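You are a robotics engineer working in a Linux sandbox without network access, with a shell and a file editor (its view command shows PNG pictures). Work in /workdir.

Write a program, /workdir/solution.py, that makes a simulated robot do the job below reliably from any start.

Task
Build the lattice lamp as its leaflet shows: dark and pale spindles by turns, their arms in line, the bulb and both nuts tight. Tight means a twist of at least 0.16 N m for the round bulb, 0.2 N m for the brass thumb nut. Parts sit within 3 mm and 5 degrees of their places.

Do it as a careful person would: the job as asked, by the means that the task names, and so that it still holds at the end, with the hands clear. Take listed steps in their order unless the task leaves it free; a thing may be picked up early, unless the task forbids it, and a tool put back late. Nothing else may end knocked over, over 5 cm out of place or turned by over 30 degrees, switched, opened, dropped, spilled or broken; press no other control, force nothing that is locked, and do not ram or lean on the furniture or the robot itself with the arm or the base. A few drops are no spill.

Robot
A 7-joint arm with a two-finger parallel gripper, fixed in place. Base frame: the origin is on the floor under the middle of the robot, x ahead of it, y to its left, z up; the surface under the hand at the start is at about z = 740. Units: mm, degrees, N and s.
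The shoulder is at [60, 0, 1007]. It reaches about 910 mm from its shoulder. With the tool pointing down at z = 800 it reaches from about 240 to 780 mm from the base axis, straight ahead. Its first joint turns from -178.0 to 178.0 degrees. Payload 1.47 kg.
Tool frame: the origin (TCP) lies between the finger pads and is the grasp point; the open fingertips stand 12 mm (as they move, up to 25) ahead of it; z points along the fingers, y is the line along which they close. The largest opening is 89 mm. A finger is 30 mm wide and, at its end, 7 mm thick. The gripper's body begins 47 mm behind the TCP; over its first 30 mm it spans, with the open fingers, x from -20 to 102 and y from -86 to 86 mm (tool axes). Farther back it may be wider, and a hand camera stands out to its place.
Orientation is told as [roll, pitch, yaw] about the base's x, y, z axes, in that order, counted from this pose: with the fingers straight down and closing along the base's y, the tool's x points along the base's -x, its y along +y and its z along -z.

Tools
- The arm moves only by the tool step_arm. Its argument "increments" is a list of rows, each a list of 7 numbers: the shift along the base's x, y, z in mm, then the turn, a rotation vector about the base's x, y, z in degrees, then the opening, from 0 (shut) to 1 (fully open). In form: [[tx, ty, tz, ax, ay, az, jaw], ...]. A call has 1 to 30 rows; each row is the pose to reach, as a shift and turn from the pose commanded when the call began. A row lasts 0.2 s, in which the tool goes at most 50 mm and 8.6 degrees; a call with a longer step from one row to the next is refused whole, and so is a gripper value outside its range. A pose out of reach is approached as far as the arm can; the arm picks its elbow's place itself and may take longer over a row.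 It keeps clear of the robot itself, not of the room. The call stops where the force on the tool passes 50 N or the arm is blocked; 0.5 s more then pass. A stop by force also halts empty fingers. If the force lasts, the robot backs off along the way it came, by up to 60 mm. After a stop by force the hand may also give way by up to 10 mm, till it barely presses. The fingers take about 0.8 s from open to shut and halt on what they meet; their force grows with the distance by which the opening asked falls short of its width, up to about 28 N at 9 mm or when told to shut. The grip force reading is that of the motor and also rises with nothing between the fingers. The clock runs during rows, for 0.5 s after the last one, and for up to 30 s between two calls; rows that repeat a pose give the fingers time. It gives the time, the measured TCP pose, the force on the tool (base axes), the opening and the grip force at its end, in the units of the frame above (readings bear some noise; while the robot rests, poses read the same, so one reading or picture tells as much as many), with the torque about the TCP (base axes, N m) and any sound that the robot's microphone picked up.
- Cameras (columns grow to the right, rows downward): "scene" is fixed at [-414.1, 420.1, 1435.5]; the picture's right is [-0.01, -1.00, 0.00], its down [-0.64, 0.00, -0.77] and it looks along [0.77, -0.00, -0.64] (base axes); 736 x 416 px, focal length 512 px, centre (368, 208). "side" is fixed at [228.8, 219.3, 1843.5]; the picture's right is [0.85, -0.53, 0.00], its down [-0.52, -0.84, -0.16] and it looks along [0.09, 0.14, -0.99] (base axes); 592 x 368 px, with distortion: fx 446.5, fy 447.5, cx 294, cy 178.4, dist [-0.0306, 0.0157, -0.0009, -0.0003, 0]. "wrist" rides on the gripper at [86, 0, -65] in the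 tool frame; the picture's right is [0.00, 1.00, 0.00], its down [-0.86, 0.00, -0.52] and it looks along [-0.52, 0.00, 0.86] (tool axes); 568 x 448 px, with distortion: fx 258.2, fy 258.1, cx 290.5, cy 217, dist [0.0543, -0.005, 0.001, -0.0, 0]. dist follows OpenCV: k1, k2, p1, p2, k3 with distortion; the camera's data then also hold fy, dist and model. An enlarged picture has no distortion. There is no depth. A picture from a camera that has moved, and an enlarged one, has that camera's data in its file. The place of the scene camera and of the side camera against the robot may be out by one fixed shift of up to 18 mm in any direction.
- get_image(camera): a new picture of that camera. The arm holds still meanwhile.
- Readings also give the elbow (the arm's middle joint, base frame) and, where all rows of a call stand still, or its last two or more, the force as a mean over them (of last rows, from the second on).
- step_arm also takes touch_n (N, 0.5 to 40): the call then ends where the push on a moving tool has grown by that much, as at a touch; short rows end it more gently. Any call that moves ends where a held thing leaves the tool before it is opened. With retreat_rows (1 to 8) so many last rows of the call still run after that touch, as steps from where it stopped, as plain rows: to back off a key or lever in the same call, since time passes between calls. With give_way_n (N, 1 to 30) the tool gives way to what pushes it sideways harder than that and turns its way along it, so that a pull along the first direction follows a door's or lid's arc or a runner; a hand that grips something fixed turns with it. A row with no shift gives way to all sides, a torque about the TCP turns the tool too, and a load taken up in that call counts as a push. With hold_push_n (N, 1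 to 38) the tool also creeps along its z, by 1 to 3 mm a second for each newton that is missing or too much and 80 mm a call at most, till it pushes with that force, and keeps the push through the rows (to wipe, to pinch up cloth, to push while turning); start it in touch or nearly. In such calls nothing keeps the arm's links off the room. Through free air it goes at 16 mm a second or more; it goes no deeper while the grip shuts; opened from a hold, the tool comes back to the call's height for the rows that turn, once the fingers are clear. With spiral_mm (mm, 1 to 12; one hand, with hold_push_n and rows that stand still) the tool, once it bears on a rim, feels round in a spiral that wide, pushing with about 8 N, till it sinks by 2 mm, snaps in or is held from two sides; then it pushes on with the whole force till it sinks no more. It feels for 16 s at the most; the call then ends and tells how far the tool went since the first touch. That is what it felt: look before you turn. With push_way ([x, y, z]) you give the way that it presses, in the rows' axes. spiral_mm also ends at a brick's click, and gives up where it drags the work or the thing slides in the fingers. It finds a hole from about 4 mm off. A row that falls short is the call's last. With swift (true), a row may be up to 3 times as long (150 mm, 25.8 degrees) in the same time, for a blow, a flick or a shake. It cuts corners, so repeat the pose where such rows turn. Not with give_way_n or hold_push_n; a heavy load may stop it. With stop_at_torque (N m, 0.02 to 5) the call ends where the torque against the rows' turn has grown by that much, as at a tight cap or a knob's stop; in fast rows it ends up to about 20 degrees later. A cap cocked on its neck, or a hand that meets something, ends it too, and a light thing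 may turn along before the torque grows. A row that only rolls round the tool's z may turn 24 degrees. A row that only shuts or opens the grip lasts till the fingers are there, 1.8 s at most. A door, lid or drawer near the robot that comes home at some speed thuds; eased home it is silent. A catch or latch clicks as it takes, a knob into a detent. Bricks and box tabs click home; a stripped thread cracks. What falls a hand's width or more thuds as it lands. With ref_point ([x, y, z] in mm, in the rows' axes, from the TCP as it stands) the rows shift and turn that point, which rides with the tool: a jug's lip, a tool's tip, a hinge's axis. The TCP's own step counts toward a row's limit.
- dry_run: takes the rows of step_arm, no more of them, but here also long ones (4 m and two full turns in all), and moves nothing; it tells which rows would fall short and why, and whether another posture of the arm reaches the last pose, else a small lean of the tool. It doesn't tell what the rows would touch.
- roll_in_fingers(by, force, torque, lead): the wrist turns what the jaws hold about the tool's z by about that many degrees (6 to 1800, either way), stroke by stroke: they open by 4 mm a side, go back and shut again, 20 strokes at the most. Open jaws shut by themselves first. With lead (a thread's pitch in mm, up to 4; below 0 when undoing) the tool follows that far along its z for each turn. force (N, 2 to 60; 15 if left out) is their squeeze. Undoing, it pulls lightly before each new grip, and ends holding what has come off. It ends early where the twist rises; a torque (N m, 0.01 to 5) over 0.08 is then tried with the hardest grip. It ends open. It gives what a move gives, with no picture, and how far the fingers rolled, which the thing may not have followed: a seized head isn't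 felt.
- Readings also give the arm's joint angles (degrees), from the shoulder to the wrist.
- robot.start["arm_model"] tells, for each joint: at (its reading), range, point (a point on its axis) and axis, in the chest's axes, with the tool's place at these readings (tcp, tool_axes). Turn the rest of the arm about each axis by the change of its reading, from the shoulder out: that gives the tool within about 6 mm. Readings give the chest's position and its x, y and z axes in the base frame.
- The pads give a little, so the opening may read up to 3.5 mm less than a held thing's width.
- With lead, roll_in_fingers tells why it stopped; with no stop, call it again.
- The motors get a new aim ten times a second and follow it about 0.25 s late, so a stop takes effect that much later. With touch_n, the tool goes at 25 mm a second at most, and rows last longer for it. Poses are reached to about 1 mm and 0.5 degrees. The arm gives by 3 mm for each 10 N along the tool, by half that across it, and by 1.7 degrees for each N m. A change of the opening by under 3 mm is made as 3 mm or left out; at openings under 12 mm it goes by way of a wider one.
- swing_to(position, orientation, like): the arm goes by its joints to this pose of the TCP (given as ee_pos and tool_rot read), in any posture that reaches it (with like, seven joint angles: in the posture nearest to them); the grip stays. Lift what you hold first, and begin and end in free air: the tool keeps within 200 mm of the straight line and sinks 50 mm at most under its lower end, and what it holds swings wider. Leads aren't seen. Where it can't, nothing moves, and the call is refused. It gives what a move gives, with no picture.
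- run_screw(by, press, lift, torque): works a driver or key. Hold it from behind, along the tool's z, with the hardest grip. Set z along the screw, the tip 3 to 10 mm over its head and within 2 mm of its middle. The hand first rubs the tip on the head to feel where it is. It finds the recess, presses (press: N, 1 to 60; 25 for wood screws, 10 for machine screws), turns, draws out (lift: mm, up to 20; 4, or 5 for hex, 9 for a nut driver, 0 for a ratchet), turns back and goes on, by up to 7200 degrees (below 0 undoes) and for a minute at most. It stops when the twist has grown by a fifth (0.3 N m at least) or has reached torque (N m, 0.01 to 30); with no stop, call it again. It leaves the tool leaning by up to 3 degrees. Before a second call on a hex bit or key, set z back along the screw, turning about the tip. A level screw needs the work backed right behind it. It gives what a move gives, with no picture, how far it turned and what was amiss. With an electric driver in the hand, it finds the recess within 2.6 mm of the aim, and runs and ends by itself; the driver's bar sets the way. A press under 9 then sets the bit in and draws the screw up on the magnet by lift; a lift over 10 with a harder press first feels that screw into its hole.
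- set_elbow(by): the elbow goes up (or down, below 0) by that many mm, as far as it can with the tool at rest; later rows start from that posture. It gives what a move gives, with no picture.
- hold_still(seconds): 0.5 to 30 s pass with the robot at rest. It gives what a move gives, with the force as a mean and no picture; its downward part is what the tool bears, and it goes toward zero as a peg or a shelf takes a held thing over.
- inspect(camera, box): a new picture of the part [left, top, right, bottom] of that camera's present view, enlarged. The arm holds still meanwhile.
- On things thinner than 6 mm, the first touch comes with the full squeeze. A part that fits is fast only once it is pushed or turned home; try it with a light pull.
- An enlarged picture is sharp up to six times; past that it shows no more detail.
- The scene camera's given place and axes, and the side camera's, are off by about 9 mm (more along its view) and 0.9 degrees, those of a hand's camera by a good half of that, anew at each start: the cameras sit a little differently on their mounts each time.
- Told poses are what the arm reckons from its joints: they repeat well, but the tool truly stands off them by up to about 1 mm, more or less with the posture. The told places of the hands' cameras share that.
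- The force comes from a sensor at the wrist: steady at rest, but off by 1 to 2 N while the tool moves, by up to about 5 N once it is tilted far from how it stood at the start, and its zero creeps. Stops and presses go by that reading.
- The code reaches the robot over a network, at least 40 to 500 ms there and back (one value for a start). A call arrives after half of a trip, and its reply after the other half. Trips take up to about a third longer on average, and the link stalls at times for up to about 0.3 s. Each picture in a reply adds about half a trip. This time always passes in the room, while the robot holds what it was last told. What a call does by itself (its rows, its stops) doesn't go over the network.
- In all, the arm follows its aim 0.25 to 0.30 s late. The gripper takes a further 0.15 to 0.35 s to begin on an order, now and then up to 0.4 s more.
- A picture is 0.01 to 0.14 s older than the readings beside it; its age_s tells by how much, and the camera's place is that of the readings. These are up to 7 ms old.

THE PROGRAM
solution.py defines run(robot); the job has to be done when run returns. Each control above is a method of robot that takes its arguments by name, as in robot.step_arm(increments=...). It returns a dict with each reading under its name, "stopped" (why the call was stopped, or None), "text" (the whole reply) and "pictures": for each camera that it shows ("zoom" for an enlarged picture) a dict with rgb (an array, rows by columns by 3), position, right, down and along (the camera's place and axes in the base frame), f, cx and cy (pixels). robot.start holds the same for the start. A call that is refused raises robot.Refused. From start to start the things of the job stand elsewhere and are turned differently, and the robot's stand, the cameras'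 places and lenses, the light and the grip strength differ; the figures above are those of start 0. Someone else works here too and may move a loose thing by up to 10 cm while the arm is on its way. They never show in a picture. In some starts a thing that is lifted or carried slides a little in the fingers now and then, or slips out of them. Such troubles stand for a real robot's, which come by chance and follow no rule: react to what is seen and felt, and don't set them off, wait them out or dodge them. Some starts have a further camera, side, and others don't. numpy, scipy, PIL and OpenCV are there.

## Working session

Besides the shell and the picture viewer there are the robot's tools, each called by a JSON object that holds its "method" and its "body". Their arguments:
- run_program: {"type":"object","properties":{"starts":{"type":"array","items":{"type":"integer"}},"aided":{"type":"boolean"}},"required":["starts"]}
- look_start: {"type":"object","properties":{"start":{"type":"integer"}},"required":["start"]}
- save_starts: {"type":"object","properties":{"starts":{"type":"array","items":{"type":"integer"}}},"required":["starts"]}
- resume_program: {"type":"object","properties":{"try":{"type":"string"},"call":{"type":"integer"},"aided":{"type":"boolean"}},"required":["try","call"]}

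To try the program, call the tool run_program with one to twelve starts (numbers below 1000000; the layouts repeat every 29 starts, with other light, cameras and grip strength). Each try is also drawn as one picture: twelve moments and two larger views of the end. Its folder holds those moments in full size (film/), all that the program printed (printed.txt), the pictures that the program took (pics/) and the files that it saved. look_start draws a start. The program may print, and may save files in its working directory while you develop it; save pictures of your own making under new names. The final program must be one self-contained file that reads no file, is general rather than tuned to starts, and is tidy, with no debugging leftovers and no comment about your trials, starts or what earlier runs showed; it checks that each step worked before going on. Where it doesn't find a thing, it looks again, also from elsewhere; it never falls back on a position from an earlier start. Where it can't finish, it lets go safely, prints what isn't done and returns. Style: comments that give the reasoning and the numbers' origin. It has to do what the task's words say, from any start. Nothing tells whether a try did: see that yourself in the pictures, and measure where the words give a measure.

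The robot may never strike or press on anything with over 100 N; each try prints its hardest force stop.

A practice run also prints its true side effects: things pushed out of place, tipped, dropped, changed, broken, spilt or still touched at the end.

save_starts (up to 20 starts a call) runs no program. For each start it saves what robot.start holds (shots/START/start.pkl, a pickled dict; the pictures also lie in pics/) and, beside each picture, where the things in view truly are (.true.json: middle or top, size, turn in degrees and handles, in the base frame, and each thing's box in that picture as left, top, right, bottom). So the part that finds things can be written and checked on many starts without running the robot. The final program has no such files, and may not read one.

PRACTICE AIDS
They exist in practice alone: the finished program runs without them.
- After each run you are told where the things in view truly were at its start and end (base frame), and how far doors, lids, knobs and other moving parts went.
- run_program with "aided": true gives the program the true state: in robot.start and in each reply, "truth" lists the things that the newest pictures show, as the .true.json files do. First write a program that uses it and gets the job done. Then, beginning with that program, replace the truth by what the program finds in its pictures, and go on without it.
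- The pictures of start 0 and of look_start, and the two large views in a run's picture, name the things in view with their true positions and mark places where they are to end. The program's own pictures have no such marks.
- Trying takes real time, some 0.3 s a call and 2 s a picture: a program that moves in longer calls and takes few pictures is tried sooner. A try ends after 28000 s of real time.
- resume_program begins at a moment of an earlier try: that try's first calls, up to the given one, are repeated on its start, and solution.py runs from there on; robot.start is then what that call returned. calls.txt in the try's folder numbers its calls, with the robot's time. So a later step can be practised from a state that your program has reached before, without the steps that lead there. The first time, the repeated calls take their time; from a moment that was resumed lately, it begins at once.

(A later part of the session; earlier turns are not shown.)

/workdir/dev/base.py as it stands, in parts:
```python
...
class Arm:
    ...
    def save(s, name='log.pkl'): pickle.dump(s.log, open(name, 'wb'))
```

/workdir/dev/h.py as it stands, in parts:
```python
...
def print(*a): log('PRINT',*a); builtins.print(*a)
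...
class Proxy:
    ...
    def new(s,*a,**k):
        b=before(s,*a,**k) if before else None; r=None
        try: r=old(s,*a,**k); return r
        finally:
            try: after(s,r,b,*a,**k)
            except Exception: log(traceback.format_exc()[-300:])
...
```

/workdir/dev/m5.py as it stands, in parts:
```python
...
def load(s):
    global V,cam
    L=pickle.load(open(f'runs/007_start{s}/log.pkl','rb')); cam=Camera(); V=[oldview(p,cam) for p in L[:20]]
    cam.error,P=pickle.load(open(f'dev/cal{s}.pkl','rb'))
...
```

View /workdir/v/m.png

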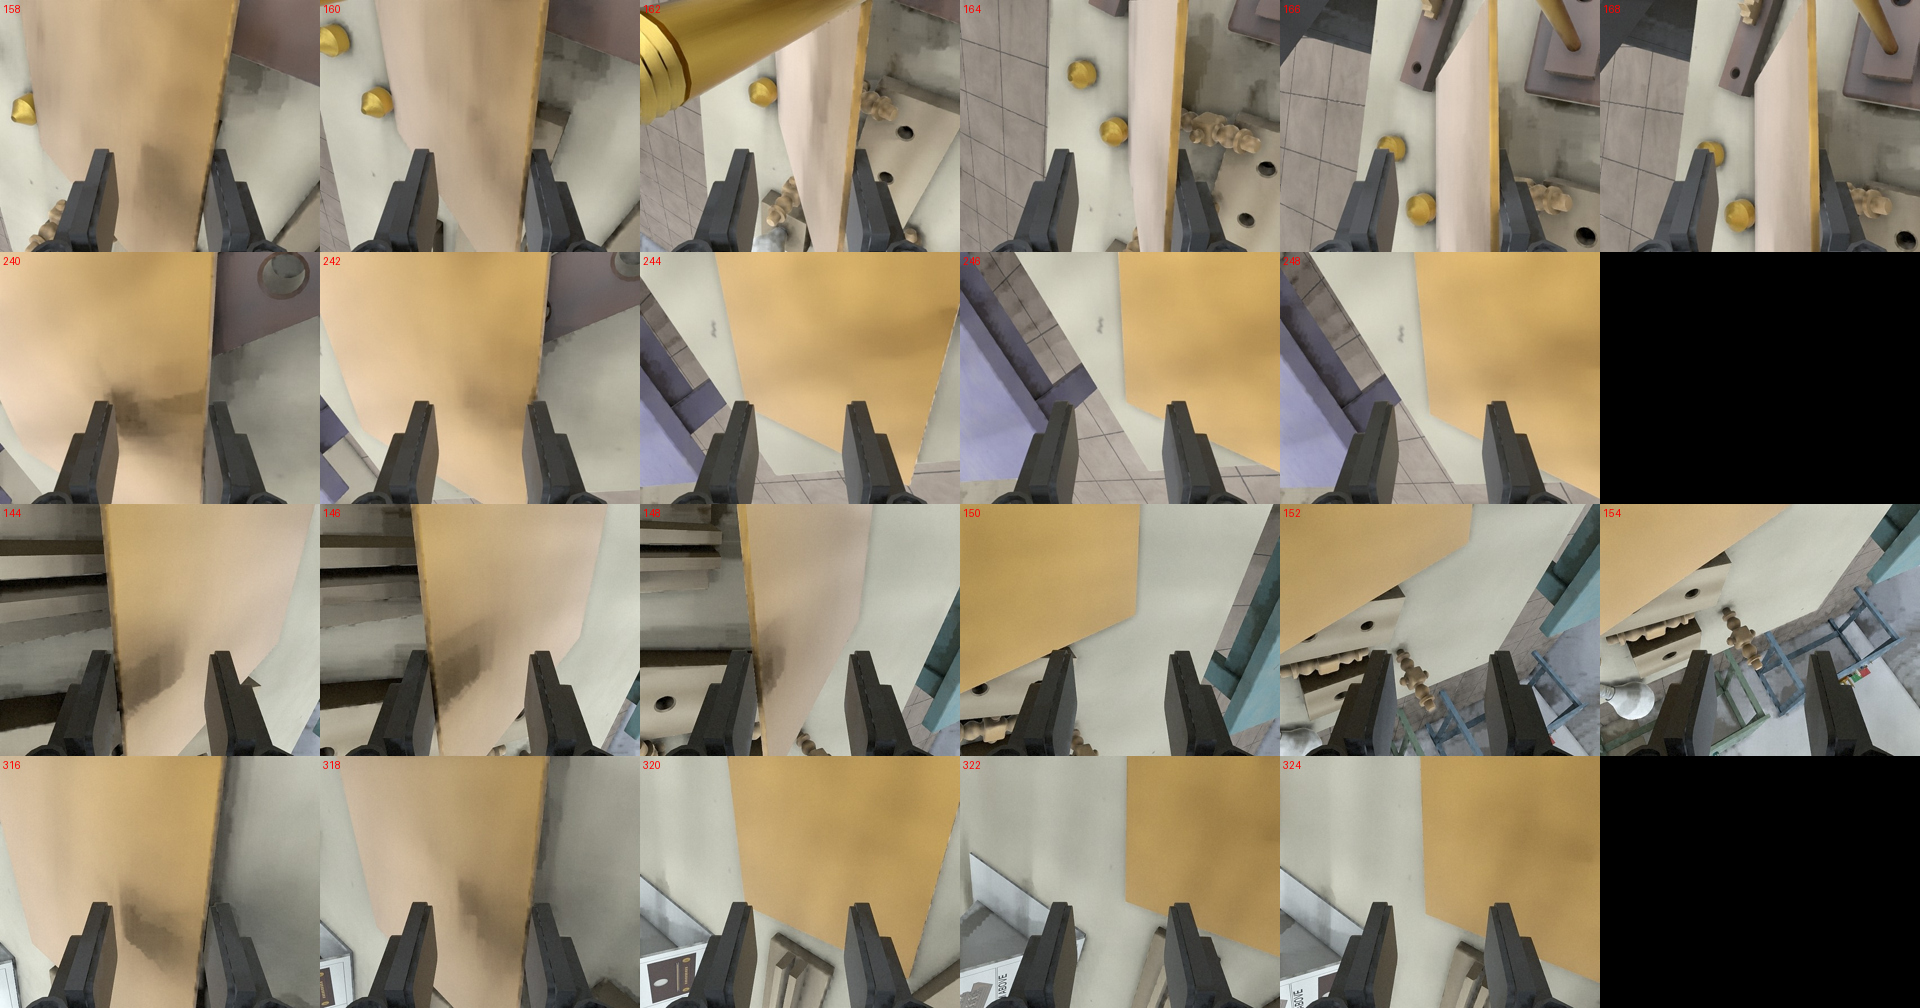

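```bash
cd /workdir; for s in 10 23; do echo == $s; grep -v '^  #' runs/048_start$s/log.txt | grep -v '^  +\|^TRUTH\|rejected\|spindle\|^look\|^take\|^recog\|^sight\|^refit\|^judge' | cut -c1-235 | head -40; done; awk '/CHECKPOINT 414/,/LAID DOWN/' runs/048_start26/log.txt | cut -c1-230 | tail -18; sed -n 1,35p src/45_grips.py; grep -n -A26 "def hand_points\|def fingertip" src/*.py | cut -d- -f3- | head -70
```

```text
== 10
CHECKPOINT 70 BUILD panel t 75.8
confirm panel 0.79/832 [874.3, 126.3, 753.4, 2.9, 0.1, 134.4]
plan panel cost 9.7 tilt 60 final False take [818.0, 194.0, 897.9, -174.3, 59.9, 139.3] put [549.9, 402.3, 884.7, 180.0, 60.0, -90.0] 0.1s
plan panel cost 7.2 tilt 60 final False take [817.3, 193.4, 897.9, -174.5, 59.9, 139.0] put [681.1, 134.1, 884.7, 180.0, 60.0, -120.0] 0.1s
PRINT DROPPED panel [817.5, 193.4, 984.4]
PRINT panel: the part slipped out
CHECKPOINT 101 RECOVER panel t 158.2
+ panel 0.17/0.77 [872.0, 137.0, 828.0] lean 5 
CHECKPOINT 123 BUILD panel t 191.6
confirm panel 0.80/868 [867.3, 132.4, 753.4, 5.2, 0.0, 134.3]
plan panel cost 9.9 tilt 60 final False take [815.3, 204.3, 897.5, -169.7, 59.6, 143.2] put [549.9, 402.3, 884.7, 180.0, 60.0, -90.0] 0.1s
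plan panel cost 7.5 tilt 60 final False take [814.9, 203.8, 897.6, -169.8, 59.7, 143.1] put [681.1, 134.1, 884.7, 180.0, 60.0, -120.0] 0.1s
lowered [2.5, 0.3, 3.8] calls 3
PRINT LAID FLAT [210. 394.]
PRINT panel: laid flat
CHECKPOINT 172 RECOVER panel t 287.2
+ panel 0.56/0.80 [183.0, 377.0, 757.0] lean 77 
CHECKPOINT 194 BUILD panel t 320.8
confirm panel 0.74/1098 [133.2, 324.0, 740.1, 76.6, -0.5, 137.3]
LEVER cost 1.8 flat False  [0.0, 0.0, 130.0] panel [133.2, 324.0, 740.1, 76.6, -0.5, 137.3] corners [-0.7, 33.9, 1.0, 35.6] tools [241.3, 440.4, 794.3, -130.0, 0.0, 137.1] [177.5, 371.6, 856.0, -150.0, 0.0, 137.1]
LEVERED False 0.0
PRINT panel: the part slipped out
CHECKPOINT 225 RECOVER panel t 374.5
+ panel 0.65/0.83 [171.0, 365.0, 753.0] lean 77 
CHECKPOINT 248 BUILD panel t 411.8
confirm panel 0.74/1098 [122.1, 311.5, 736.2, 76.7, -0.4, 137.9]
LEVER cost 1.4 flat False  [0.0, 0.0, 130.0] panel [122.1, 311.5, 736.2, 76.7, -0.4, 137.9] corners [-4.4, 30.1, -3.2, 31.3] tools [228.6, 429.2, 790.3, 130.0, 0.0, -42.1] [165.7, 359.7, 856.0, 150.0, 0.0, -42.1]
LEVERED False 0.0
PRINT panel: the part slipped out
CHECKPOINT 278 RECOVER panel t 461.8
+ panel 0.62/0.83 [159.0, 353.0, 749.0] lean 74 
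CHECKPOINT 301 BUILD panel t 500.7
confirm panel 0.74/1098 [110.5, 300.5, 729.2, 74.5, 0.6, 137.4]
LEVER cost 0.5 flat False  [0.0, 0.0, 130.0] panel [110.5, 300.5, 729.2, 74.5, 0.6, 137.4] corners [-9.8, 30.1, -11.7, 28.2] tools [216.7, 416.8, 788.7, 130.0, 0.0, -42.4] [154.4, 348.5, 856.0, 150.0, 0.0, -42.4]
LEVERED False 0.0
PRINT panel: the part slipped out
CHECKPOINT 331 RECOVER panel t 550.1
+ panel 0.60/0.82 [148.0, 343.0, 745.0] lean 71 
CHECKPOINT 354 BUILD panel t 589.0
confirm panel 0.65/1098 [102.6, 289.3, 721.6, 71.7, 1.4, 139.2]
== 23
CHECKPOINT 70 BUILD panel t 72.8
confirm panel 0.73/846 [780.5, 107.2, 751.7, 3.2, -0.1, 138.3]
plan panel cost 3.6 tilt 0 final True take [733.4, 159.1, 913.5, 178.2, -0.1, 138.3] put [571.0, 204.3, 932.0, 177.0, -0.0, -42.9] 0.1s
plan panel cost 0.9 tilt 0 final True take [733.8, 159.6, 913.5, 178.0, -0.1, 138.3] put [468.5, 299.6, 931.9, -177.0, 0.0, 137.1] 0.0s
PRINT DROPPED panel [725.1, 149.9, 1001.6]
PRINT panel: the part slipped out
CHECKPOINT 101 RECOVER panel t 157.4
+ panel 0.05/0.50 [760.0, 116.0, 826.0] lean 4 
+ stand 0.00/0.00 [764.0, 120.0, 757.0] lean 0 
CHECKPOINT 126 BUILD panel t 195.9
confirm panel 0.76/993 [764.6, 121.8, 751.9, -5.1, 0.0, 138.1]
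plan panel cost 6.1 tilt -15 final False take [723.2, 140.9, 902.3, -174.7, -15.0, -43.2] put [379.1, 634.3, 891.0, 180.0, -15.0, 45.0] 0.1s
plan panel cost 3.5 tilt -15 final False take [723.1, 140.9, 902.3, -174.6, -15.0, -43.1] put [379.1, 634.3, 891.0, 180.0, -15.0, 45.0] 0.1s
lowered [0.1, -0.1, -0.3] calls 3
PRINT LAID FLAT [204. 347.]
PRINT panel: laid flat
CHECKPOINT 171 RECOVER panel t 289.0
+ panel 0.52/0.76 [194.0, 334.0, 759.0] lean 78 
CHECKPOINT 193 BUILD panel t 320.3
confirm panel 0.72/1170 [137.6, 288.3, 743.6, 78.0, 1.6, 128.8]
LEVER cost 2.2 flat False  [0.0, 0.0, 130.0] panel [137.6, 288.3, 743.6, 78.0, 1.6, 128.8] corners [6.1, 37.3, 1.1, 32.3] tools [255.3, 384.0, 792.8, -145.0, 0.0, 129.1] [188.0, 329.3, 856.0, -150.0, 0.0, 129.1]
LEVERED False 0.0
PRINT panel: the part slipped out
CHECKPOINT 224 RECOVER panel t 373.2
+ panel 0.59/0.79 [184.0, 326.0, 757.0] lean 79 
CHECKPOINT 248 BUILD panel t 406.4
confirm panel 0.65/1170 [126.6, 279.8, 743.4, 79.8, 1.3, 128.5]
LEVER cost 2.1 flat False  [0.0, 0.0, 130.0] panel [126.6, 279.8, 743.4, 79.8, 1.3, 128.5] corners [5.5, 32.1, 1.2, 27.8] tools [245.5, 375.4, 788.0, -145.0, 0.0, 128.8] [177.3, 320.5, 856.0, -150.0, -0.0, 128.8]
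LEVERED False 0.0
PRINT panel: the part slipped out
CHECKPOINT 279 RECOVER panel t 459.3
+ panel 0.60/0.79 [174.0, 318.0, 755.0] lean 81 
CHECKPOINT 304 BUILD panel t 494.6
confirm panel 0.61/1170 [116.4, 271.5, 743.0, 81.0, 1.3, 128.4]
LEVER cost 2.1 flat False  [0.0, 0.0, 130.0] panel [116.4, 271.5, 743.0, 81.0, 1.3, 128.4] corners [5.1, 28.3, 1.0, 24.3] tools [236.0, 367.0, 784.4, -145.0, 0.0, 128.6] [167.1, 312.1, 856.0, -150.0, 0.0, 128.6]
LEVERED False 0.0
PRINT panel: the part slipped out
CHECKPOINT 334 RECOVER panel t 547.2
+ middle rail 0.27/0.60 [217.0, 339.0, 749.0] lean 0 
+ panel 0.06/0.51 [454.0, 383.0, 827.0] lean 0 
  #440 1x[0,0,0,0,0,0,0] -> [298.3,-112.8,856.9] F[-0.8,-0.2,0.8] T[0.08,0.07,0.02] w4.4  
  #442 7x[0,0,50,0,0,0,0]{'touch_n': 12.0} -> [299,-113.2,906.6] F[-0.1,-0.5,-0.3] T[0.04,0.01,-0.05] w2.8  
LEVERED True 2.8
  #444 3x[0.8,-0.4,88.4,-0.1,-0.1,-0.3,0] -> [298.3,-113.3,994.6] F[-0.3,-0.6,-0.3] T[0.05,-0.02,-0.07] w2.8  
  #445 16x[111,473.5,0,-4.8,-29.8,18.6,0] -> [410.5,360.3,995.4] F[0.1,-0.6,-0.4] T[0.08,0.02,-0.02] w2.8 j[-15,11,65,106,-11,69,144] 
  #446 3x[-0,0,-95,0,-0,0,0] -> [412.5,368.1,916.5] F[-0.1,1.6,27.1] T[0.29,0.14,-0.02] w3.2  
  #447 set_elbow{'by': 200} -> [413.6,366.2,915.6] F[-0.6,1.8,25.2] T[0.24,0.08,-0.02] w3.2  
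PRINT panel: the pose is out of reach
CHECKPOINT 447 end t 808.9
  #448 5x[0,0,164.4,0,0,0,0] -> [410.3,359.7,1063.8] F[-0.1,-0.4,-0.7] T[0.04,-0.01,-0.01] w2.8  
  #449 1x[0,0,16.2,0,0,0,0] -> [410.2,359.8,1079.9] F[-0.2,-0.8,-0.5] T[0.1,-0.02,-0.02] w2.8  
  #450 4x[-0.3,35.7,-160.1,0.1,-0,0.1,0] -> [409.6,396.3,920.5] F[0.9,-0.7,-0.2] T[0.12,0.14,-0.02] w2.8  
  #451 1x[0,0,0,0,-0,0,0] -> [409.8,396,920] F[0.1,-0.5,-0.4] T[0.07,0.02,-0.02] w2.8  
  #452 21x[0,0,-60,0,0,0,0]{'touch_n': 4.0} -> [410.2,396.3,915.7] F[-0.3,-0.9,0.3] T[0.06,-0.01,-0.01] w2.8 j[4,21,50,108,-18,60,151] stopped in row 4: TOUCH; the commanded pose now lies on the row's line,as far along as the tool
  #453 1x[0,0,0,0,0,0,0.4] -> [409.7,395.3,915.7] F[0,-0.6,0.1] T[0.09,0.01,-0.01] w36.1  
  #454 4x[0,0,15,0,0,0,0.4] -> [410,395.6,930.6] F[-0.1,-0.5,-0.4] T[0.07,-0.01,-0.02] w36.1  
  #455 3x[0,0,35,0,0,0,0.4] -> [409.4,396.3,966.3] F[0,-0.6,0] T[0.1,0.01,-0.02] w36.1  
PRINT LAID DOWN [409.4, 396.3, 966.3, -179.9, 0.2, -90.0]


# ---------------------------------------------------------------------------
# Ways to hold the parts, and the room that the hand needs.
# ---------------------------------------------------------------------------
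def hand_pose(place, heading, tilt=0.):
    """Tool pose with the camera's side toward the heading; a positive tilt lowers that side."""
    return shift(*place) @ turn('z', heading) @ turn('y', tilt) @ turn('x', 180.)


class Grip:
    """The tool's pose in a part's frame.

    The point lies on the pads, 'depth' behind the tips and 'aside' toward the camera.  A final grip
    is one that the part may be built in with; the others only serve to stand it up within reach."""
    rough = False

    def __init__(self, point, width, depth, tilt, heading=0., aside=0., cost=0., final=True, skew=0.):
        self.tool = (shift(*point) @ turn('x', skew) @ hand_pose((0, 0, 0), heading, tilt)
                     @ shift(-aside, 0., depth - fingertip(width)))
        self.point, self.width, self.tilt, self.final = point, width, tilt, final
        # The opening before and after.  The panel has little room in its slot, and needs more where the hand leans across it.
        self.gap = width + (10. if width > 6 else 4. if final else 16.)
        self.cost = cost + (tilt / 40.) ** 2 * .5 + abs(aside) / 16.


class RoughGrip(Grip):
    """A grip with the pads' very tips, which only serves to lift a fallen part out of a corner."""
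    rough = True

    def __init__(self, point, width, tilt, heading, aside, skew=0.):
        super().__init__(point, width, 4., tilt, heading, aside, final=False, skew=skew)
        self.gap, self.cost = width + 7., abs(aside) / 16.


src/20_models.py:66:def fingertip(opening):
    """How far the tips stand ahead of the TCP: they swing on 55 mm links."""
    return np.sqrt(55. ** 2 - (opening / 2 - 9.) ** 2) - 30.


def finger_boxes(opening, grown=0.):
    """Blade, its backing, its hinge and the slanting outer link of both fingers."""
    face, tip = opening / 2, fingertip(opening)
    sizes = [(16, 0, 7, 0, 41), (9, 7, 14, 9, 41), (15, 4, 19, 39, 72), (9, 19, 28, 46, 75),
             (9, 28, 39, 53, 85), (9, 39, 44, 57 + opening / 9, 90), (9, 44, 56 - opening / 8, 58 + opening / 4, 90)]
    return [Box((-x - grown, x + grown), sorted((side * (face + inner - grown / 2), side * (face + outer + grown))),
                (tip - back - grown, tip - front + grown))
            for x, inner, outer, front, back in sizes for side in (1, -1)]


def finger_outline(opening):
    """The straight stretches of the fingers' outline, as (x, out from the pad, back from the tip)."""
    ends = [((17.15, 6.65, 3), (17.15, 6.65, 11)), ((15.3, 2.5, .85), (15.3, 6.5, .85)),
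            ((-13.95, 0, 5), (-13.95, 0, 35)), ((-11, 0, 1), (11, 0, 1)), ((7.5, 10.5, 10.35), (7.5, 13, 10.35))]
    return Lines([[(x, side * (opening / 2 + y), fingertip(opening) - z) for x, y, z in pair]
                  for pair in ends for side in (1, -1)])


HAND_BODY = [
    Box((-25, 31), (-52, 52), (-84, -47)), Box((-32, 35), (-51, 51), (-120, -84)),
    Box((-38, 38), (-54, 50), (-185, -120)), Box((-58, -30), (-18, 18), (-121, -81)),
    Box((-14, 14), (-15, 15), (-33, -5), shift(86, 0, -65) @ turn('y', -31)),       # the camera

src/45_grips.py:124:def hand_points(opening):
    """Points on the fingers, and on the rest of the hand up to the wrist, in the tool's frame."""
    wrist = Lathe([(50, -295), (50, -185)])
    return tuple(thinned(np.vstack([apply(solid.at, solid.skin(step)) for solid in solids]), .8 * step)
                 for solids, step in ((finger_boxes(opening), 4.5), (HAND_BODY + [wrist], 8.)))


class Relief:
    """The height of whatever stands on the table, widened by a few margins.

    Nothing is taken to be hollow underneath, so a pose that is clear can be left straight up."""
    CELL = 1.25
    MARGINS = (2., 4., 8., 15.)

    def __init__(self, things):
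        P = np.vstack([apply(thing.pose, thing.shape.skin) for thing in things])
        self.corner = P[:, :2].min(axis=0) - 30.
        cells = ((P[:, :2] - self.corner) / self.CELL).astype(int)
        heights = np.zeros(cells.max(axis=0) + 24, np.int16)
        np.maximum.at(heights, tuple(cells.T), np.round(10 * (P[:, 2] - TABLE)).astype(np.int16))
        self.maps = [cv2.dilate(heights, cv2.getStructuringElement(cv2.MORPH_ELLIPSE, (2 * round(m / self.CELL) + 1,) * 2))
                     for m in self.MARGINS]

    def room(self, poses, points):
        """For each pose, the widest margin that the points keep; 0 where they touch."""
        poses = np.asarray(poses, np.float32)
        room = np.zeros(len(poses))
```

```bash
cd /workdir; python3 - <<'E'
from PIL import Image
import glob,re
fs=sorted((int(re.findall(r'(\d+)l.jpg',f)[0]),f) for f in glob.glob('runs/048_start10/v/*l.jpg'))
a=[f for n,f in fs if 194<n<225][:3]+[f for n,f in fs if 248<n<278][:3]
ims=[Image.open(f) for f in a]; print(a)
w,h=ims[0].size
M=Image.new('RGB',(3*w,2*h))
for i,im in enumerate(ims): M.paste(im,(i%3*w,i//3*h))
M.save('v/m.png')
E
awk '/CHECKPOINT 194/,/CHECKPOINT 225/' runs/048_start10/log.txt | cut -c1-200 | tail -14
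```

```text
['runs/048_start10/v/213l.jpg', 'runs/048_start10/v/215l.jpg', 'runs/048_start10/v/217l.jpg', 'runs/048_start10/v/266l.jpg', 'runs/048_start10/v/268l.jpg', 'runs/048_start10/v/270l.jpg']
  #208 20x[-41.2,62.5,-0.2,27.1,56.9,124.6,0.4] -> [240.9,440,967.9] F[0.5,-0.2,-0.1] T[0.02,0.06,-0.05] w36.0 j[48,51,28,51,0,128,-62] 
  #209 4x[-0,0,-133.3,-0,0,0,0.4] -> [241,440.2,834.5] F[0.5,-0.2,0.3] T[0.05,0.02,-0.06] w36.0  
  #210 set_elbow{'by': 200} -> [241.4,440.1,834.4] F[1,-0.4,0.1] T[0.04,0.07,-0.09] w36.0  
  #211 9x[-0.1,0.3,-40.1,0.1,0.1,0,0.4]{'touch_n': 5.0} -> [241.5,440.2,793.7] F[0.8,-0.2,0.2] T[0.05,0.07,-0.07] w36.0 j[53,58,15,65,2,106,-71] 
  #212 3x[-9.2,-9.9,0,-0,0,-0,0.4]{'touch_n': 25.0} -> [231.5,431.1,794] F[0.7,0.1,-0.3] T[-0.04,0.08,-0.04] w36.0  
  #214 5x[-7.6,-8.2,15.1,2,-1.8,-0,0.4]{'touch_n': 25.0} -> [224.3,423.1,809.4] F[0.7,0,0] T[0.01,0.07,-0.04] w36.0  
  #216 12x[-19.5,-21,39.9,5.9,-5.4,0,0.4]{'touch_n': 25.0} -> [204.5,401,849.1] F[0.8,-0.2,-0.3] T[0,0.11,-0.05] w36.0 j[50,32,18,97,4,90,-71] 
  #218 14x[-31.8,-34.3,31.9,6.8,-6.3,-0,0.4]{'touch_n': 25.0} -> [172.9,366.6,880.7] F[0.7,-0.1,-0.2] T[0.01,0.1,-0.04] w36.0 j[48,13,20,116,6,80,-71] 
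  #220 6x[4.2,4.5,-25.3,-0,0,0,0.4]{'touch_n': 25.0} -> [177.9,371.6,856.1] F[0.6,0.1,0.1] T[0,0.08,-0.01] w36.0  
  #222 1x[0,0,0,0,0,0,0] -> [177.8,371.6,856.2] F[0.4,0.2,0] T[-0.02,0.05,0.01] w0.0  
  #224 7x[0,0,50,0,0,0,0]{'touch_n': 12.0} -> [176.8,371.3,905.8] F[0.5,-0.1,0] T[0.01,0.06,-0.02] w0.0  
LEVERED False 0.0
PRINT panel: the part slipped out
CHECKPOINT 225 RECOVER panel t 374.5
```

View /workdir/v/m.png

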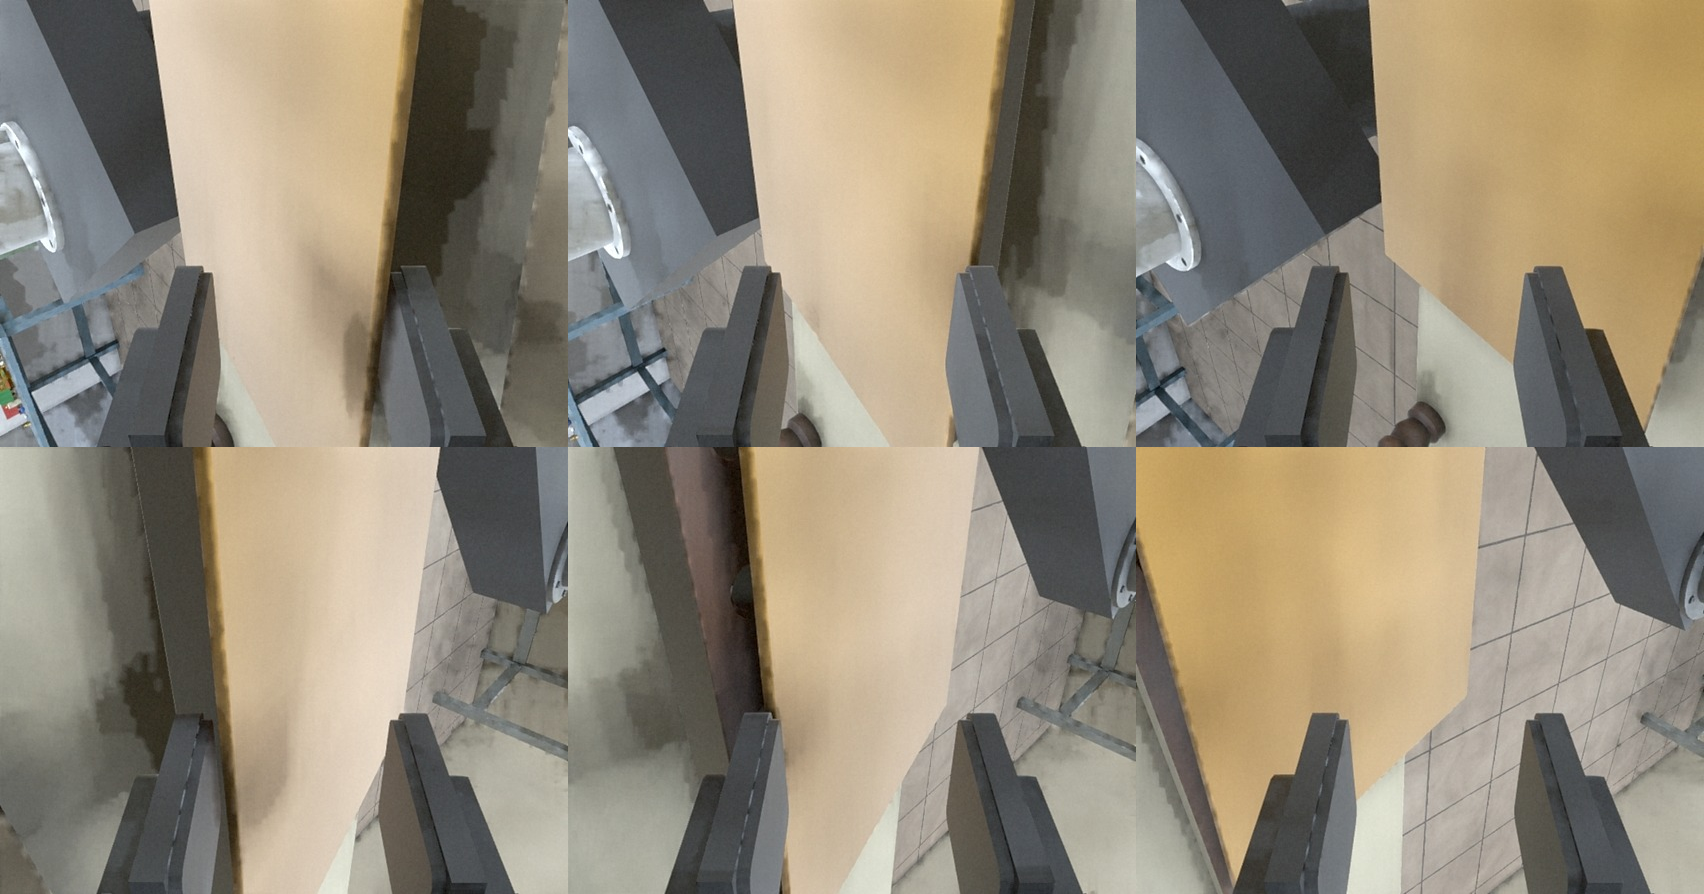

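```bash
cd /workdir; sed -n 128,165p src/45_grips.py; grep -n "outline\b" src/40_search.py | head -20; grep -n -A16 "def on_top\|def find_top\|def find_outline" src/40_search.py; grep -n -A42 "def toppled" src/40_search.py; cat dev/t62.py; grep -n -B2 -A14 "def laid_flat" src/*.py | cut -d- -f3-
```

```text
                 for solids, step in ((finger_boxes(opening), 4.5), (HAND_BODY + [wrist], 8.)))


class Relief:
    """The height of whatever stands on the table, widened by a few margins.

    Nothing is taken to be hollow underneath, so a pose that is clear can be left straight up."""
    CELL = 1.25
    MARGINS = (2., 4., 8., 15.)

    def __init__(self, things):
        P = np.vstack([apply(thing.pose, thing.shape.skin) for thing in things])
        self.corner = P[:, :2].min(axis=0) - 30.
        cells = ((P[:, :2] - self.corner) / self.CELL).astype(int)
        heights = np.zeros(cells.max(axis=0) + 24, np.int16)
        np.maximum.at(heights, tuple(cells.T), np.round(10 * (P[:, 2] - TABLE)).astype(np.int16))
        self.maps = [cv2.dilate(heights, cv2.getStructuringElement(cv2.MORPH_ELLIPSE, (2 * round(m / self.CELL) + 1,) * 2))
                     for m in self.MARGINS]

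    def room(self, poses, points):
        """For each pose, the widest margin that the points keep; 0 where they touch."""
        poses = np.asarray(poses, np.float32)
        room = np.zeros(len(poses))
        for first in range(0, len(poses), 200):
            T = poses[first:first + 200]
            x, y, z = (T[:, :3, :3] @ points.T.astype(np.float32) + T[:, :3, 3:]).transpose(1, 0, 2)
            rows, columns = (np.clip((v - np.float32(c)) / self.CELL, 0, n - 1).astype(np.int32)
                             for v, c, n in zip((x, y), self.corner, self.maps[0].shape))
            cells = rows * self.maps[0].shape[1] + columns
            for margin, heights in zip(self.MARGINS, self.maps):
                over = (z - heights.ravel()[cells] / np.float32(10)).min(axis=1) - TABLE
                room[first:first + 200][over > margin / 2] = margin
        return room

    def crowding(self, poses, points):
        """A cost for each pose that grows as its margin shrinks."""
        room = self.room(poses, points)
        return np.where(room > 0, 6. / np.maximum(room, 1.) - .4, np.inf)
171:        self.outline = None
228:        return np.array([cv2.pointPolygonTest(self.outline, (float(x), float(y)), True) for x, y in points[:, :2]])
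305:        self.outline = cv2.boxPoints(cv2.minAreaRect(mosaic.places(*cells.T).astype(np.float32)))
317:        if self.outline is None:
343:        allowed = ndimage.binary_dilation(mosaic.cells_in(self.outline), iterations=3)
379:                X, normal = view.outline(shape, shift(*mosaic.middle) @ attitude, gap=9.)
226:    def on_top(self, points):
227-        """How far inside the table's edge the points are."""
228-        return np.array([cv2.pointPolygonTest(self.outline, (float(x), float(y)), True) for x, y in points[:, :2]])
229-
230-    def seat(self, thing):
231-        """Put an upright thing down on what is under it, or into the hole there."""
232-        height = 0.
233-        for base in self.things:
234-            x, y, z = apply(inverse(base.pose), thing.pose[:3, 3])
235-            half = base.shape.solids[0].half
236-            if base is self.plinth and abs(x) < half[0] and abs(y - ROW) < 14. and z > 28.:
237-                height = z      # it stands somewhere in the lattice
238-            elif base.kind in ('rack', 'pegs', 'holder', 'plinth') and abs(x) < half[0] and abs(y) < half[1]:
239-                height = 2 * half[2]
240-                if base.kind == 'rack' and 'spindle' in thing.kind:
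241-                    height -= TENON
242-        height = {'panel': STAND_FLOOR, 'bulb': HOLDER_FLOOR}.get(thing.kind, height)      # these stand in a groove or hole only
360:    def toppled(self, kind, mosaic, views):
361-        """Like the trials, for the panel as it lies flat or propped up on one of its edges."""
362-        attitudes = [turn('z', yaw) @ turn('x', 90. - slope) @ turn('y', upended) @ shift(*-SHAPES[kind].centre)
363-                     for yaw in range(0, 360, 10) for slope in (0, 12, 25, 40, 60) for upended in (0, 90)]
364-        attitudes = [shift(z=-apply(T, SHAPES[kind].skin)[:, 2].min()) @ T for T in attitudes]
365-        for pose, colour in mosaic.guesses(kind, attitudes, self.allowed(kind, mosaic))[:2]:
366-            thing = Thing(kind, pose)
367-            near = nearest_views(views, thing)
368-            fit(thing, near, self.things, doubt([20.] * 6), np.repeat([14, 10, 7, 5, 3, 2, 1, .5], 2))
369-            edges = match(thing, near, self.things)[0]
370-            yield edges * edges * colour, edges, thing
371-
372-    def fallen(self, kind, mosaic, views):
373-        """Like the trials, for a part in any pose: it lies where there are edges that no known thing explains."""
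374-        shape, found, tried = SHAPES[kind], [], []
375-        fields = [view.unexplained(self.things) for view in views[-5:]]
376-        for attitude, centres in mosaic.perches(kind, self.things, self.allowed(kind, mosaic)):
377-            score, count = 0., 20.
378-            for view, field in zip(views[-5:], fields):
379-                X, normal = view.outline(shape, shift(*mosaic.middle) @ attitude, gap=9.)
380-                X, normal = X[::len(X) // 45 + 1], normal[::len(X) // 45 + 1]
381-                seen = sample(field, view.project(X - mosaic.middle + centres[:, None])[0])
382-                score += (seen * np.c_[doubled(normal), np.full(len(X), .3)]).sum(axis=(1, 2))
383-                count += len(X)
384-            found += [(score[k] / np.sqrt(count), shift(*centres[k]) @ attitude) for k in np.argsort(score)[-30:]]
385-        for _, pose in sorted(found, key=lambda pair: -pair[0]):
386-            thing = Thing(kind, pose)
387-            if len(tried) < 2 * self.missing(kind) + 4 and sum(np.linalg.norm(thing.centre - at) < 20. for at in tried) < 3:
388-                tried.append(thing.centre)
389-                edges = self.settle(thing, views, 3.)
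390-                yield edges * edges * self.tint(thing, views), edges, thing
391-
392-    def tint(self, thing, views):
393-        """How much of the thing shows its main colour."""
394-        colour = thing.shape.solids[0].colour
395-        core = apply(thing.pose, probes(thing.shape, np.eye(4))[0][colour])
396-        seen = [sample(view.colour(colour)[..., None], view.project(core[view.clear(core, self.things)])[0]) for view in views]
397-        return np.vstack(seen + [[0.]]).mean()
398-
399-    def review(self, views, middle, reach):
400-        """Forget the loose things that are gone from their places, and look for all that is missing."""
401-        gone = []
402-        for thing in self.others(self.plinth):
exec(open('/workdir/dev/cw.py').read())
def rep(b,p):
    t0=time.time(); L=b.planner.lever(p)
    if not L: print('none',time.time()-t0); return
    print(round(L.cost,1),'flat',L.flat,'pt',np.round(L.grip.point),L.grip.tilt,'raised',L.raised is not None and show(L.raised),f'{time.time()-t0:.1f}s')
    return L
for run in ('046_start113','045_start110'):
    b,M=cworld(run); tb=b.table; p=tb.all('panel')[0]; p.pose=pickle.load(open(f'dev/fp_{run}.pkl','rb')); print(run,show(p.pose))
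    L=rep(b,p)
    if L:
        for T in L.tools:
            f=apply(inverse(p.pose)@T,[[0,s*L.grip.gap/2,fingertip(L.grip.gap)] for s in(1,-1)]); print('  ',show(T),f.round(1).tolist())
    rng=np.random.default_rng(0); rel=Relief(tb.others(p)); k=0
    while k<12:
        c=tb.plinth.centre[:2]+rng.uniform(-400,400,2); p.pose=shift(*c,741.5)@turn('z',rng.uniform(0,360))@turn('x',90)@shift(*-p.shape.centre)
        if not 300<np.linalg.norm(c-[60,0])<720 or tb.on_top(p.centre[None])[0]<100 or rel.room([shift(z=3)@p.pose],p.shape.skin)[0]==0: continue
        k+=1; print(c.round(),end=' '); L=rep(b,p)
        if L and L.raised is None: print('    push',np.linalg.norm((L.tools[1]-L.tools[0])[:3,3]).round())


src/40_search.py:134:def laid_flat(thing):
    """For a thing that lies about flat on the table, the pose in which it lies quite flat."""
    lean, height, leeway = (70.4, 17.9, 12.) if thing.kind == 'bulb' else (90., thing.shape.solids[0].half[0], 6.)
    rise = TABLE + height - thing.centre[2]
    propped = 'spindle' in thing.kind and abs(thing.pose[2, 0]) > .2        # by one of its arms
    if abs(thing.lean - lean) < leeway and abs(rise) < leeway * 2 / 3 and not propped:
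        return moved(thing, np.r_[0, 0, rise, unit(np.cross(UP, thing.pose[:3, 2])) * np.radians(lean - thing.lean)])
    return None


def nearest_views(views, thing, count=7):
    """The pictures that show most of the thing, and from nearest."""
    marks = apply(thing.pose, thing.shape.skin[::max(1, len(thing.shape.skin) // 20)])
    worth = [view.clear(marks, ()).mean() * view.f / np.linalg.norm(view.pose[:3, 3] - thing.centre) for view in views]
    return [views[k] for k in np.argsort(worth)[::-1][:count] if worth[k] > 0]
```

```bash
cd /workdir; sed -n 292,345p src/40_search.py; cat dev/cw.py; cat > dev/t63.py <<'E'
exec(open('/workdir/dev/off.py').read())
import glob
ims=[]
for run in ['048_start0','048_start2','048_start10','048_start23','048_start26','047_start1']:
    f=sorted(glob.glob(f'runs/{run}/ck/*.pkl'),key=lambda f:int(f.split('/')[-1][:-4]))[0]; d=pickle.load(open(f,'rb'))
    print(run,d['outline'].round().tolist())
    ims.append(d['start']['pictures']['scene']['rgb'][...,:3])
    sc=d['start']['pictures']['scene']; P=np.c_[d['outline'],np.full(4,740.)]; c=P-sc['position']; dd=c@sc['along']; uv=np.c_[sc['cx']+sc['f']*(c@sc['right'])/dd,sc['cy']+sc['f']*(c@sc['down'])/dd]
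    im=np.ascontiguousarray(ims[-1]).astype('uint8'); cv2.polylines(im,[uv.round().astype(np.int32)],True,(255,0,0),1); ims[-1]=im
from PIL import Image
Image.fromarray(np.vstack([np.hstack(ims[k:k+2]) for k in (0,2,4)])).save('v/m.png')
E
python3 dev/t63.py
```

```text
        """Fit a spindle that may stand askew in its hole; tells if the pictures show one."""
        others, collar = self.others(spindle), spindle.pose @ shift(z=TENON)
        poses = [shift(z=lean / 7.) @ collar @ turn('z', side) @ turn('y', lean) @ turn('z', yaw - side) @ shift(z=-TENON)
                 for lean in (7, 14, 21) for side in range(0, 360, 15) for yaw in (-30, 0, 30)]
        best_of(spindle, poses, np.zeros((1, 3)), views, others, 1.5)
        return self.settle(spindle, views, 1.5) > .5

    def find_edge(self, mosaic):
        """The table is the rectangle round the larger patches of its colour."""
        top = ndimage.binary_opening(mosaic.layer('table', 0)[90:-90, 90:-90] > .7, iterations=4)
        labels = ndimage.label(top)[0]
        areas = np.bincount(labels[top])
        cells = np.argwhere(np.isin(labels, np.flatnonzero(areas > .1 * areas.max())))
        self.outline = cv2.boxPoints(cv2.minAreaRect(mosaic.places(*cells.T).astype(np.float32)))

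    def credible(self, thing, edges, score, close):
        """Real things score over 0.05 from afar and show half of their edges from close by."""
        if not self.missing(thing.kind) or any(overlap(thing, other) for other in self.things):
            return False
        doubted = any(other.kind == thing.kind and overlap(thing, other) for other in self.refuted)
        return score > .05 and (edges > .47 if close else not doubted)

    def recognise(self, views, middle, reach):
        """Look within the reach of a point for whatever of the kit is not known."""
        mosaic, close = Mosaic(views, middle, reach), reach < 300.
        if self.outline is None:
            self.find_edge(mosaic)
        self.rejected = []
        for kinds, finders in ((('leaflet', 'top rail', 'middle rail', 'rack', 'pegs'), [self.trials]),
                               (('panel', 'holder'), [self.trials]), (('panel',), [self.toppled]),
                               (('bulb', 'nut', 'post', 'dark spindle', 'pale spindle'), [self.trials] + [self.fallen] * close)):
            trials = [trial for kind in kinds if self.missing(kind) for finder in finders for trial in finder(kind, mosaic, views)]
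            for score, edges, thing in sorted(trials, key=lambda trial: -trial[0]):
                if self.credible(thing, edges, score, close):
                    if 'spindle' in thing.kind and thing.upright:
                        self.find_arms(thing, nearest_views(views, thing))
                    self.things.append(thing)
                else:
                    self.rejected.append(thing)
        # What the panel and the bulb stand in is largely hidden by them.
        for kind, base, turns in (('panel', 'stand', [0]), ('bulb', 'holder', range(0, 180, 6))):
            for thing in self.all(kind):
                known = [other for other in self.all(base) if np.linalg.norm((other.pose - thing.pose)[:2, 3]) < 15.]
                if thing.lean < 20 and not known and not self.over_plinth(thing.centre):
                    under = Thing(base, shift(*thing.pose[:2, 3], TABLE) @ turn('z', bearing(thing.pose[:3, 0])))
                    best_of(under, [under.pose @ turn('z', yaw) for yaw in turns], np.zeros((1, 3)),
                            nearest_views(views, under), self.things, 2.)
                    self.things = self.others(*self.all(base)) + [under]

    def allowed(self, kind, mosaic):
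        """The cells in which to look."""
        allowed = ndimage.binary_dilation(mosaic.cells_in(self.outline), iterations=3)
        allowed &= np.linalg.norm(mosaic.places(*np.indices(allowed.shape)), axis=-1) < 1020.      # the arm's reach
        for leaflet in self.all('leaflet'):     # its drawings would pass for parts, its corners for the bulb
# world of a clean run, rebuilt from its survey pictures
exec(open('/workdir/dev/off.py').read()); exec(open('/workdir/dev/pm.py').read())
def cview(M,n,cam,opening=89.):
    p=json.load(open(M[n][:-3]+'json')); p['rgb']=np.array(Image.open(M[n]))
    T=shift(*p['position']); T[:3,:3]=Rotation.from_matrix(np.array([p['right'],p['down'],p['along']]).T).as_matrix()
    v=View(p,T@inverse(cam.mount),opening,cam); v.n=n; return v
def cworld(run):
    M=picmap(run); f=f'/workdir/dev/cw_{run}.pkl'; cam=Camera(); tb=Table(cam); ns=list(M)
    if not os.path.exists(f):
        V=[cview(M,n,cam) for n in ns[:20]]; F=[cview(M,n,cam,o) for n,o in zip(ns[20:22],(50.,20.))]
        tb.find_plinth(V,np.array([500.,0,740])); tb.things=[tb.plinth]; tb.calibrate(V,F); tb.recognise(V,tb.plinth.centre,720.)
        pickle.dump(([(t.kind,t.pose) for t in tb.things],tb.outline,cam.error,cam.table_tone),open(f,'wb'))
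    th,tb.outline,cam.error,cam.table_tone=pickle.load(open(f,'rb')); tb.things=[Thing(*x) for x in th]; tb.plinth=tb.things[0]
    b=Builder.__new__(Builder); b.arm=FA(cam); b.table=tb; b.planner=Planner(b.arm,tb); b.held=None; b.read_leaflet(); prebuild(b)
    return b,M
048_start0 [[-186.0, 660.0], [732.0, -258.0], [1225.0, 236.0], [307.0, 1154.0]]
048_start2 [[235.0, 663.0], [235.0, -699.0], [1042.0, -699.0], [1042.0, 663.0]]
048_start10 [[-82.0, 558.0], [846.0, -374.0], [1345.0, 123.0], [416.0, 1055.0]]
048_start23 [[-120.0, 522.0], [803.0, -401.0], [1298.0, 94.0], [375.0, 1017.0]]
048_start26 [[232.0, 632.0], [239.0, -804.0], [1025.0, -800.0], [1018.0, 636.0]]
047_start1 [[-222.0, 625.0], [696.0, -293.0], [1191.0, 202.0], [273.0, 1120.0]]
```

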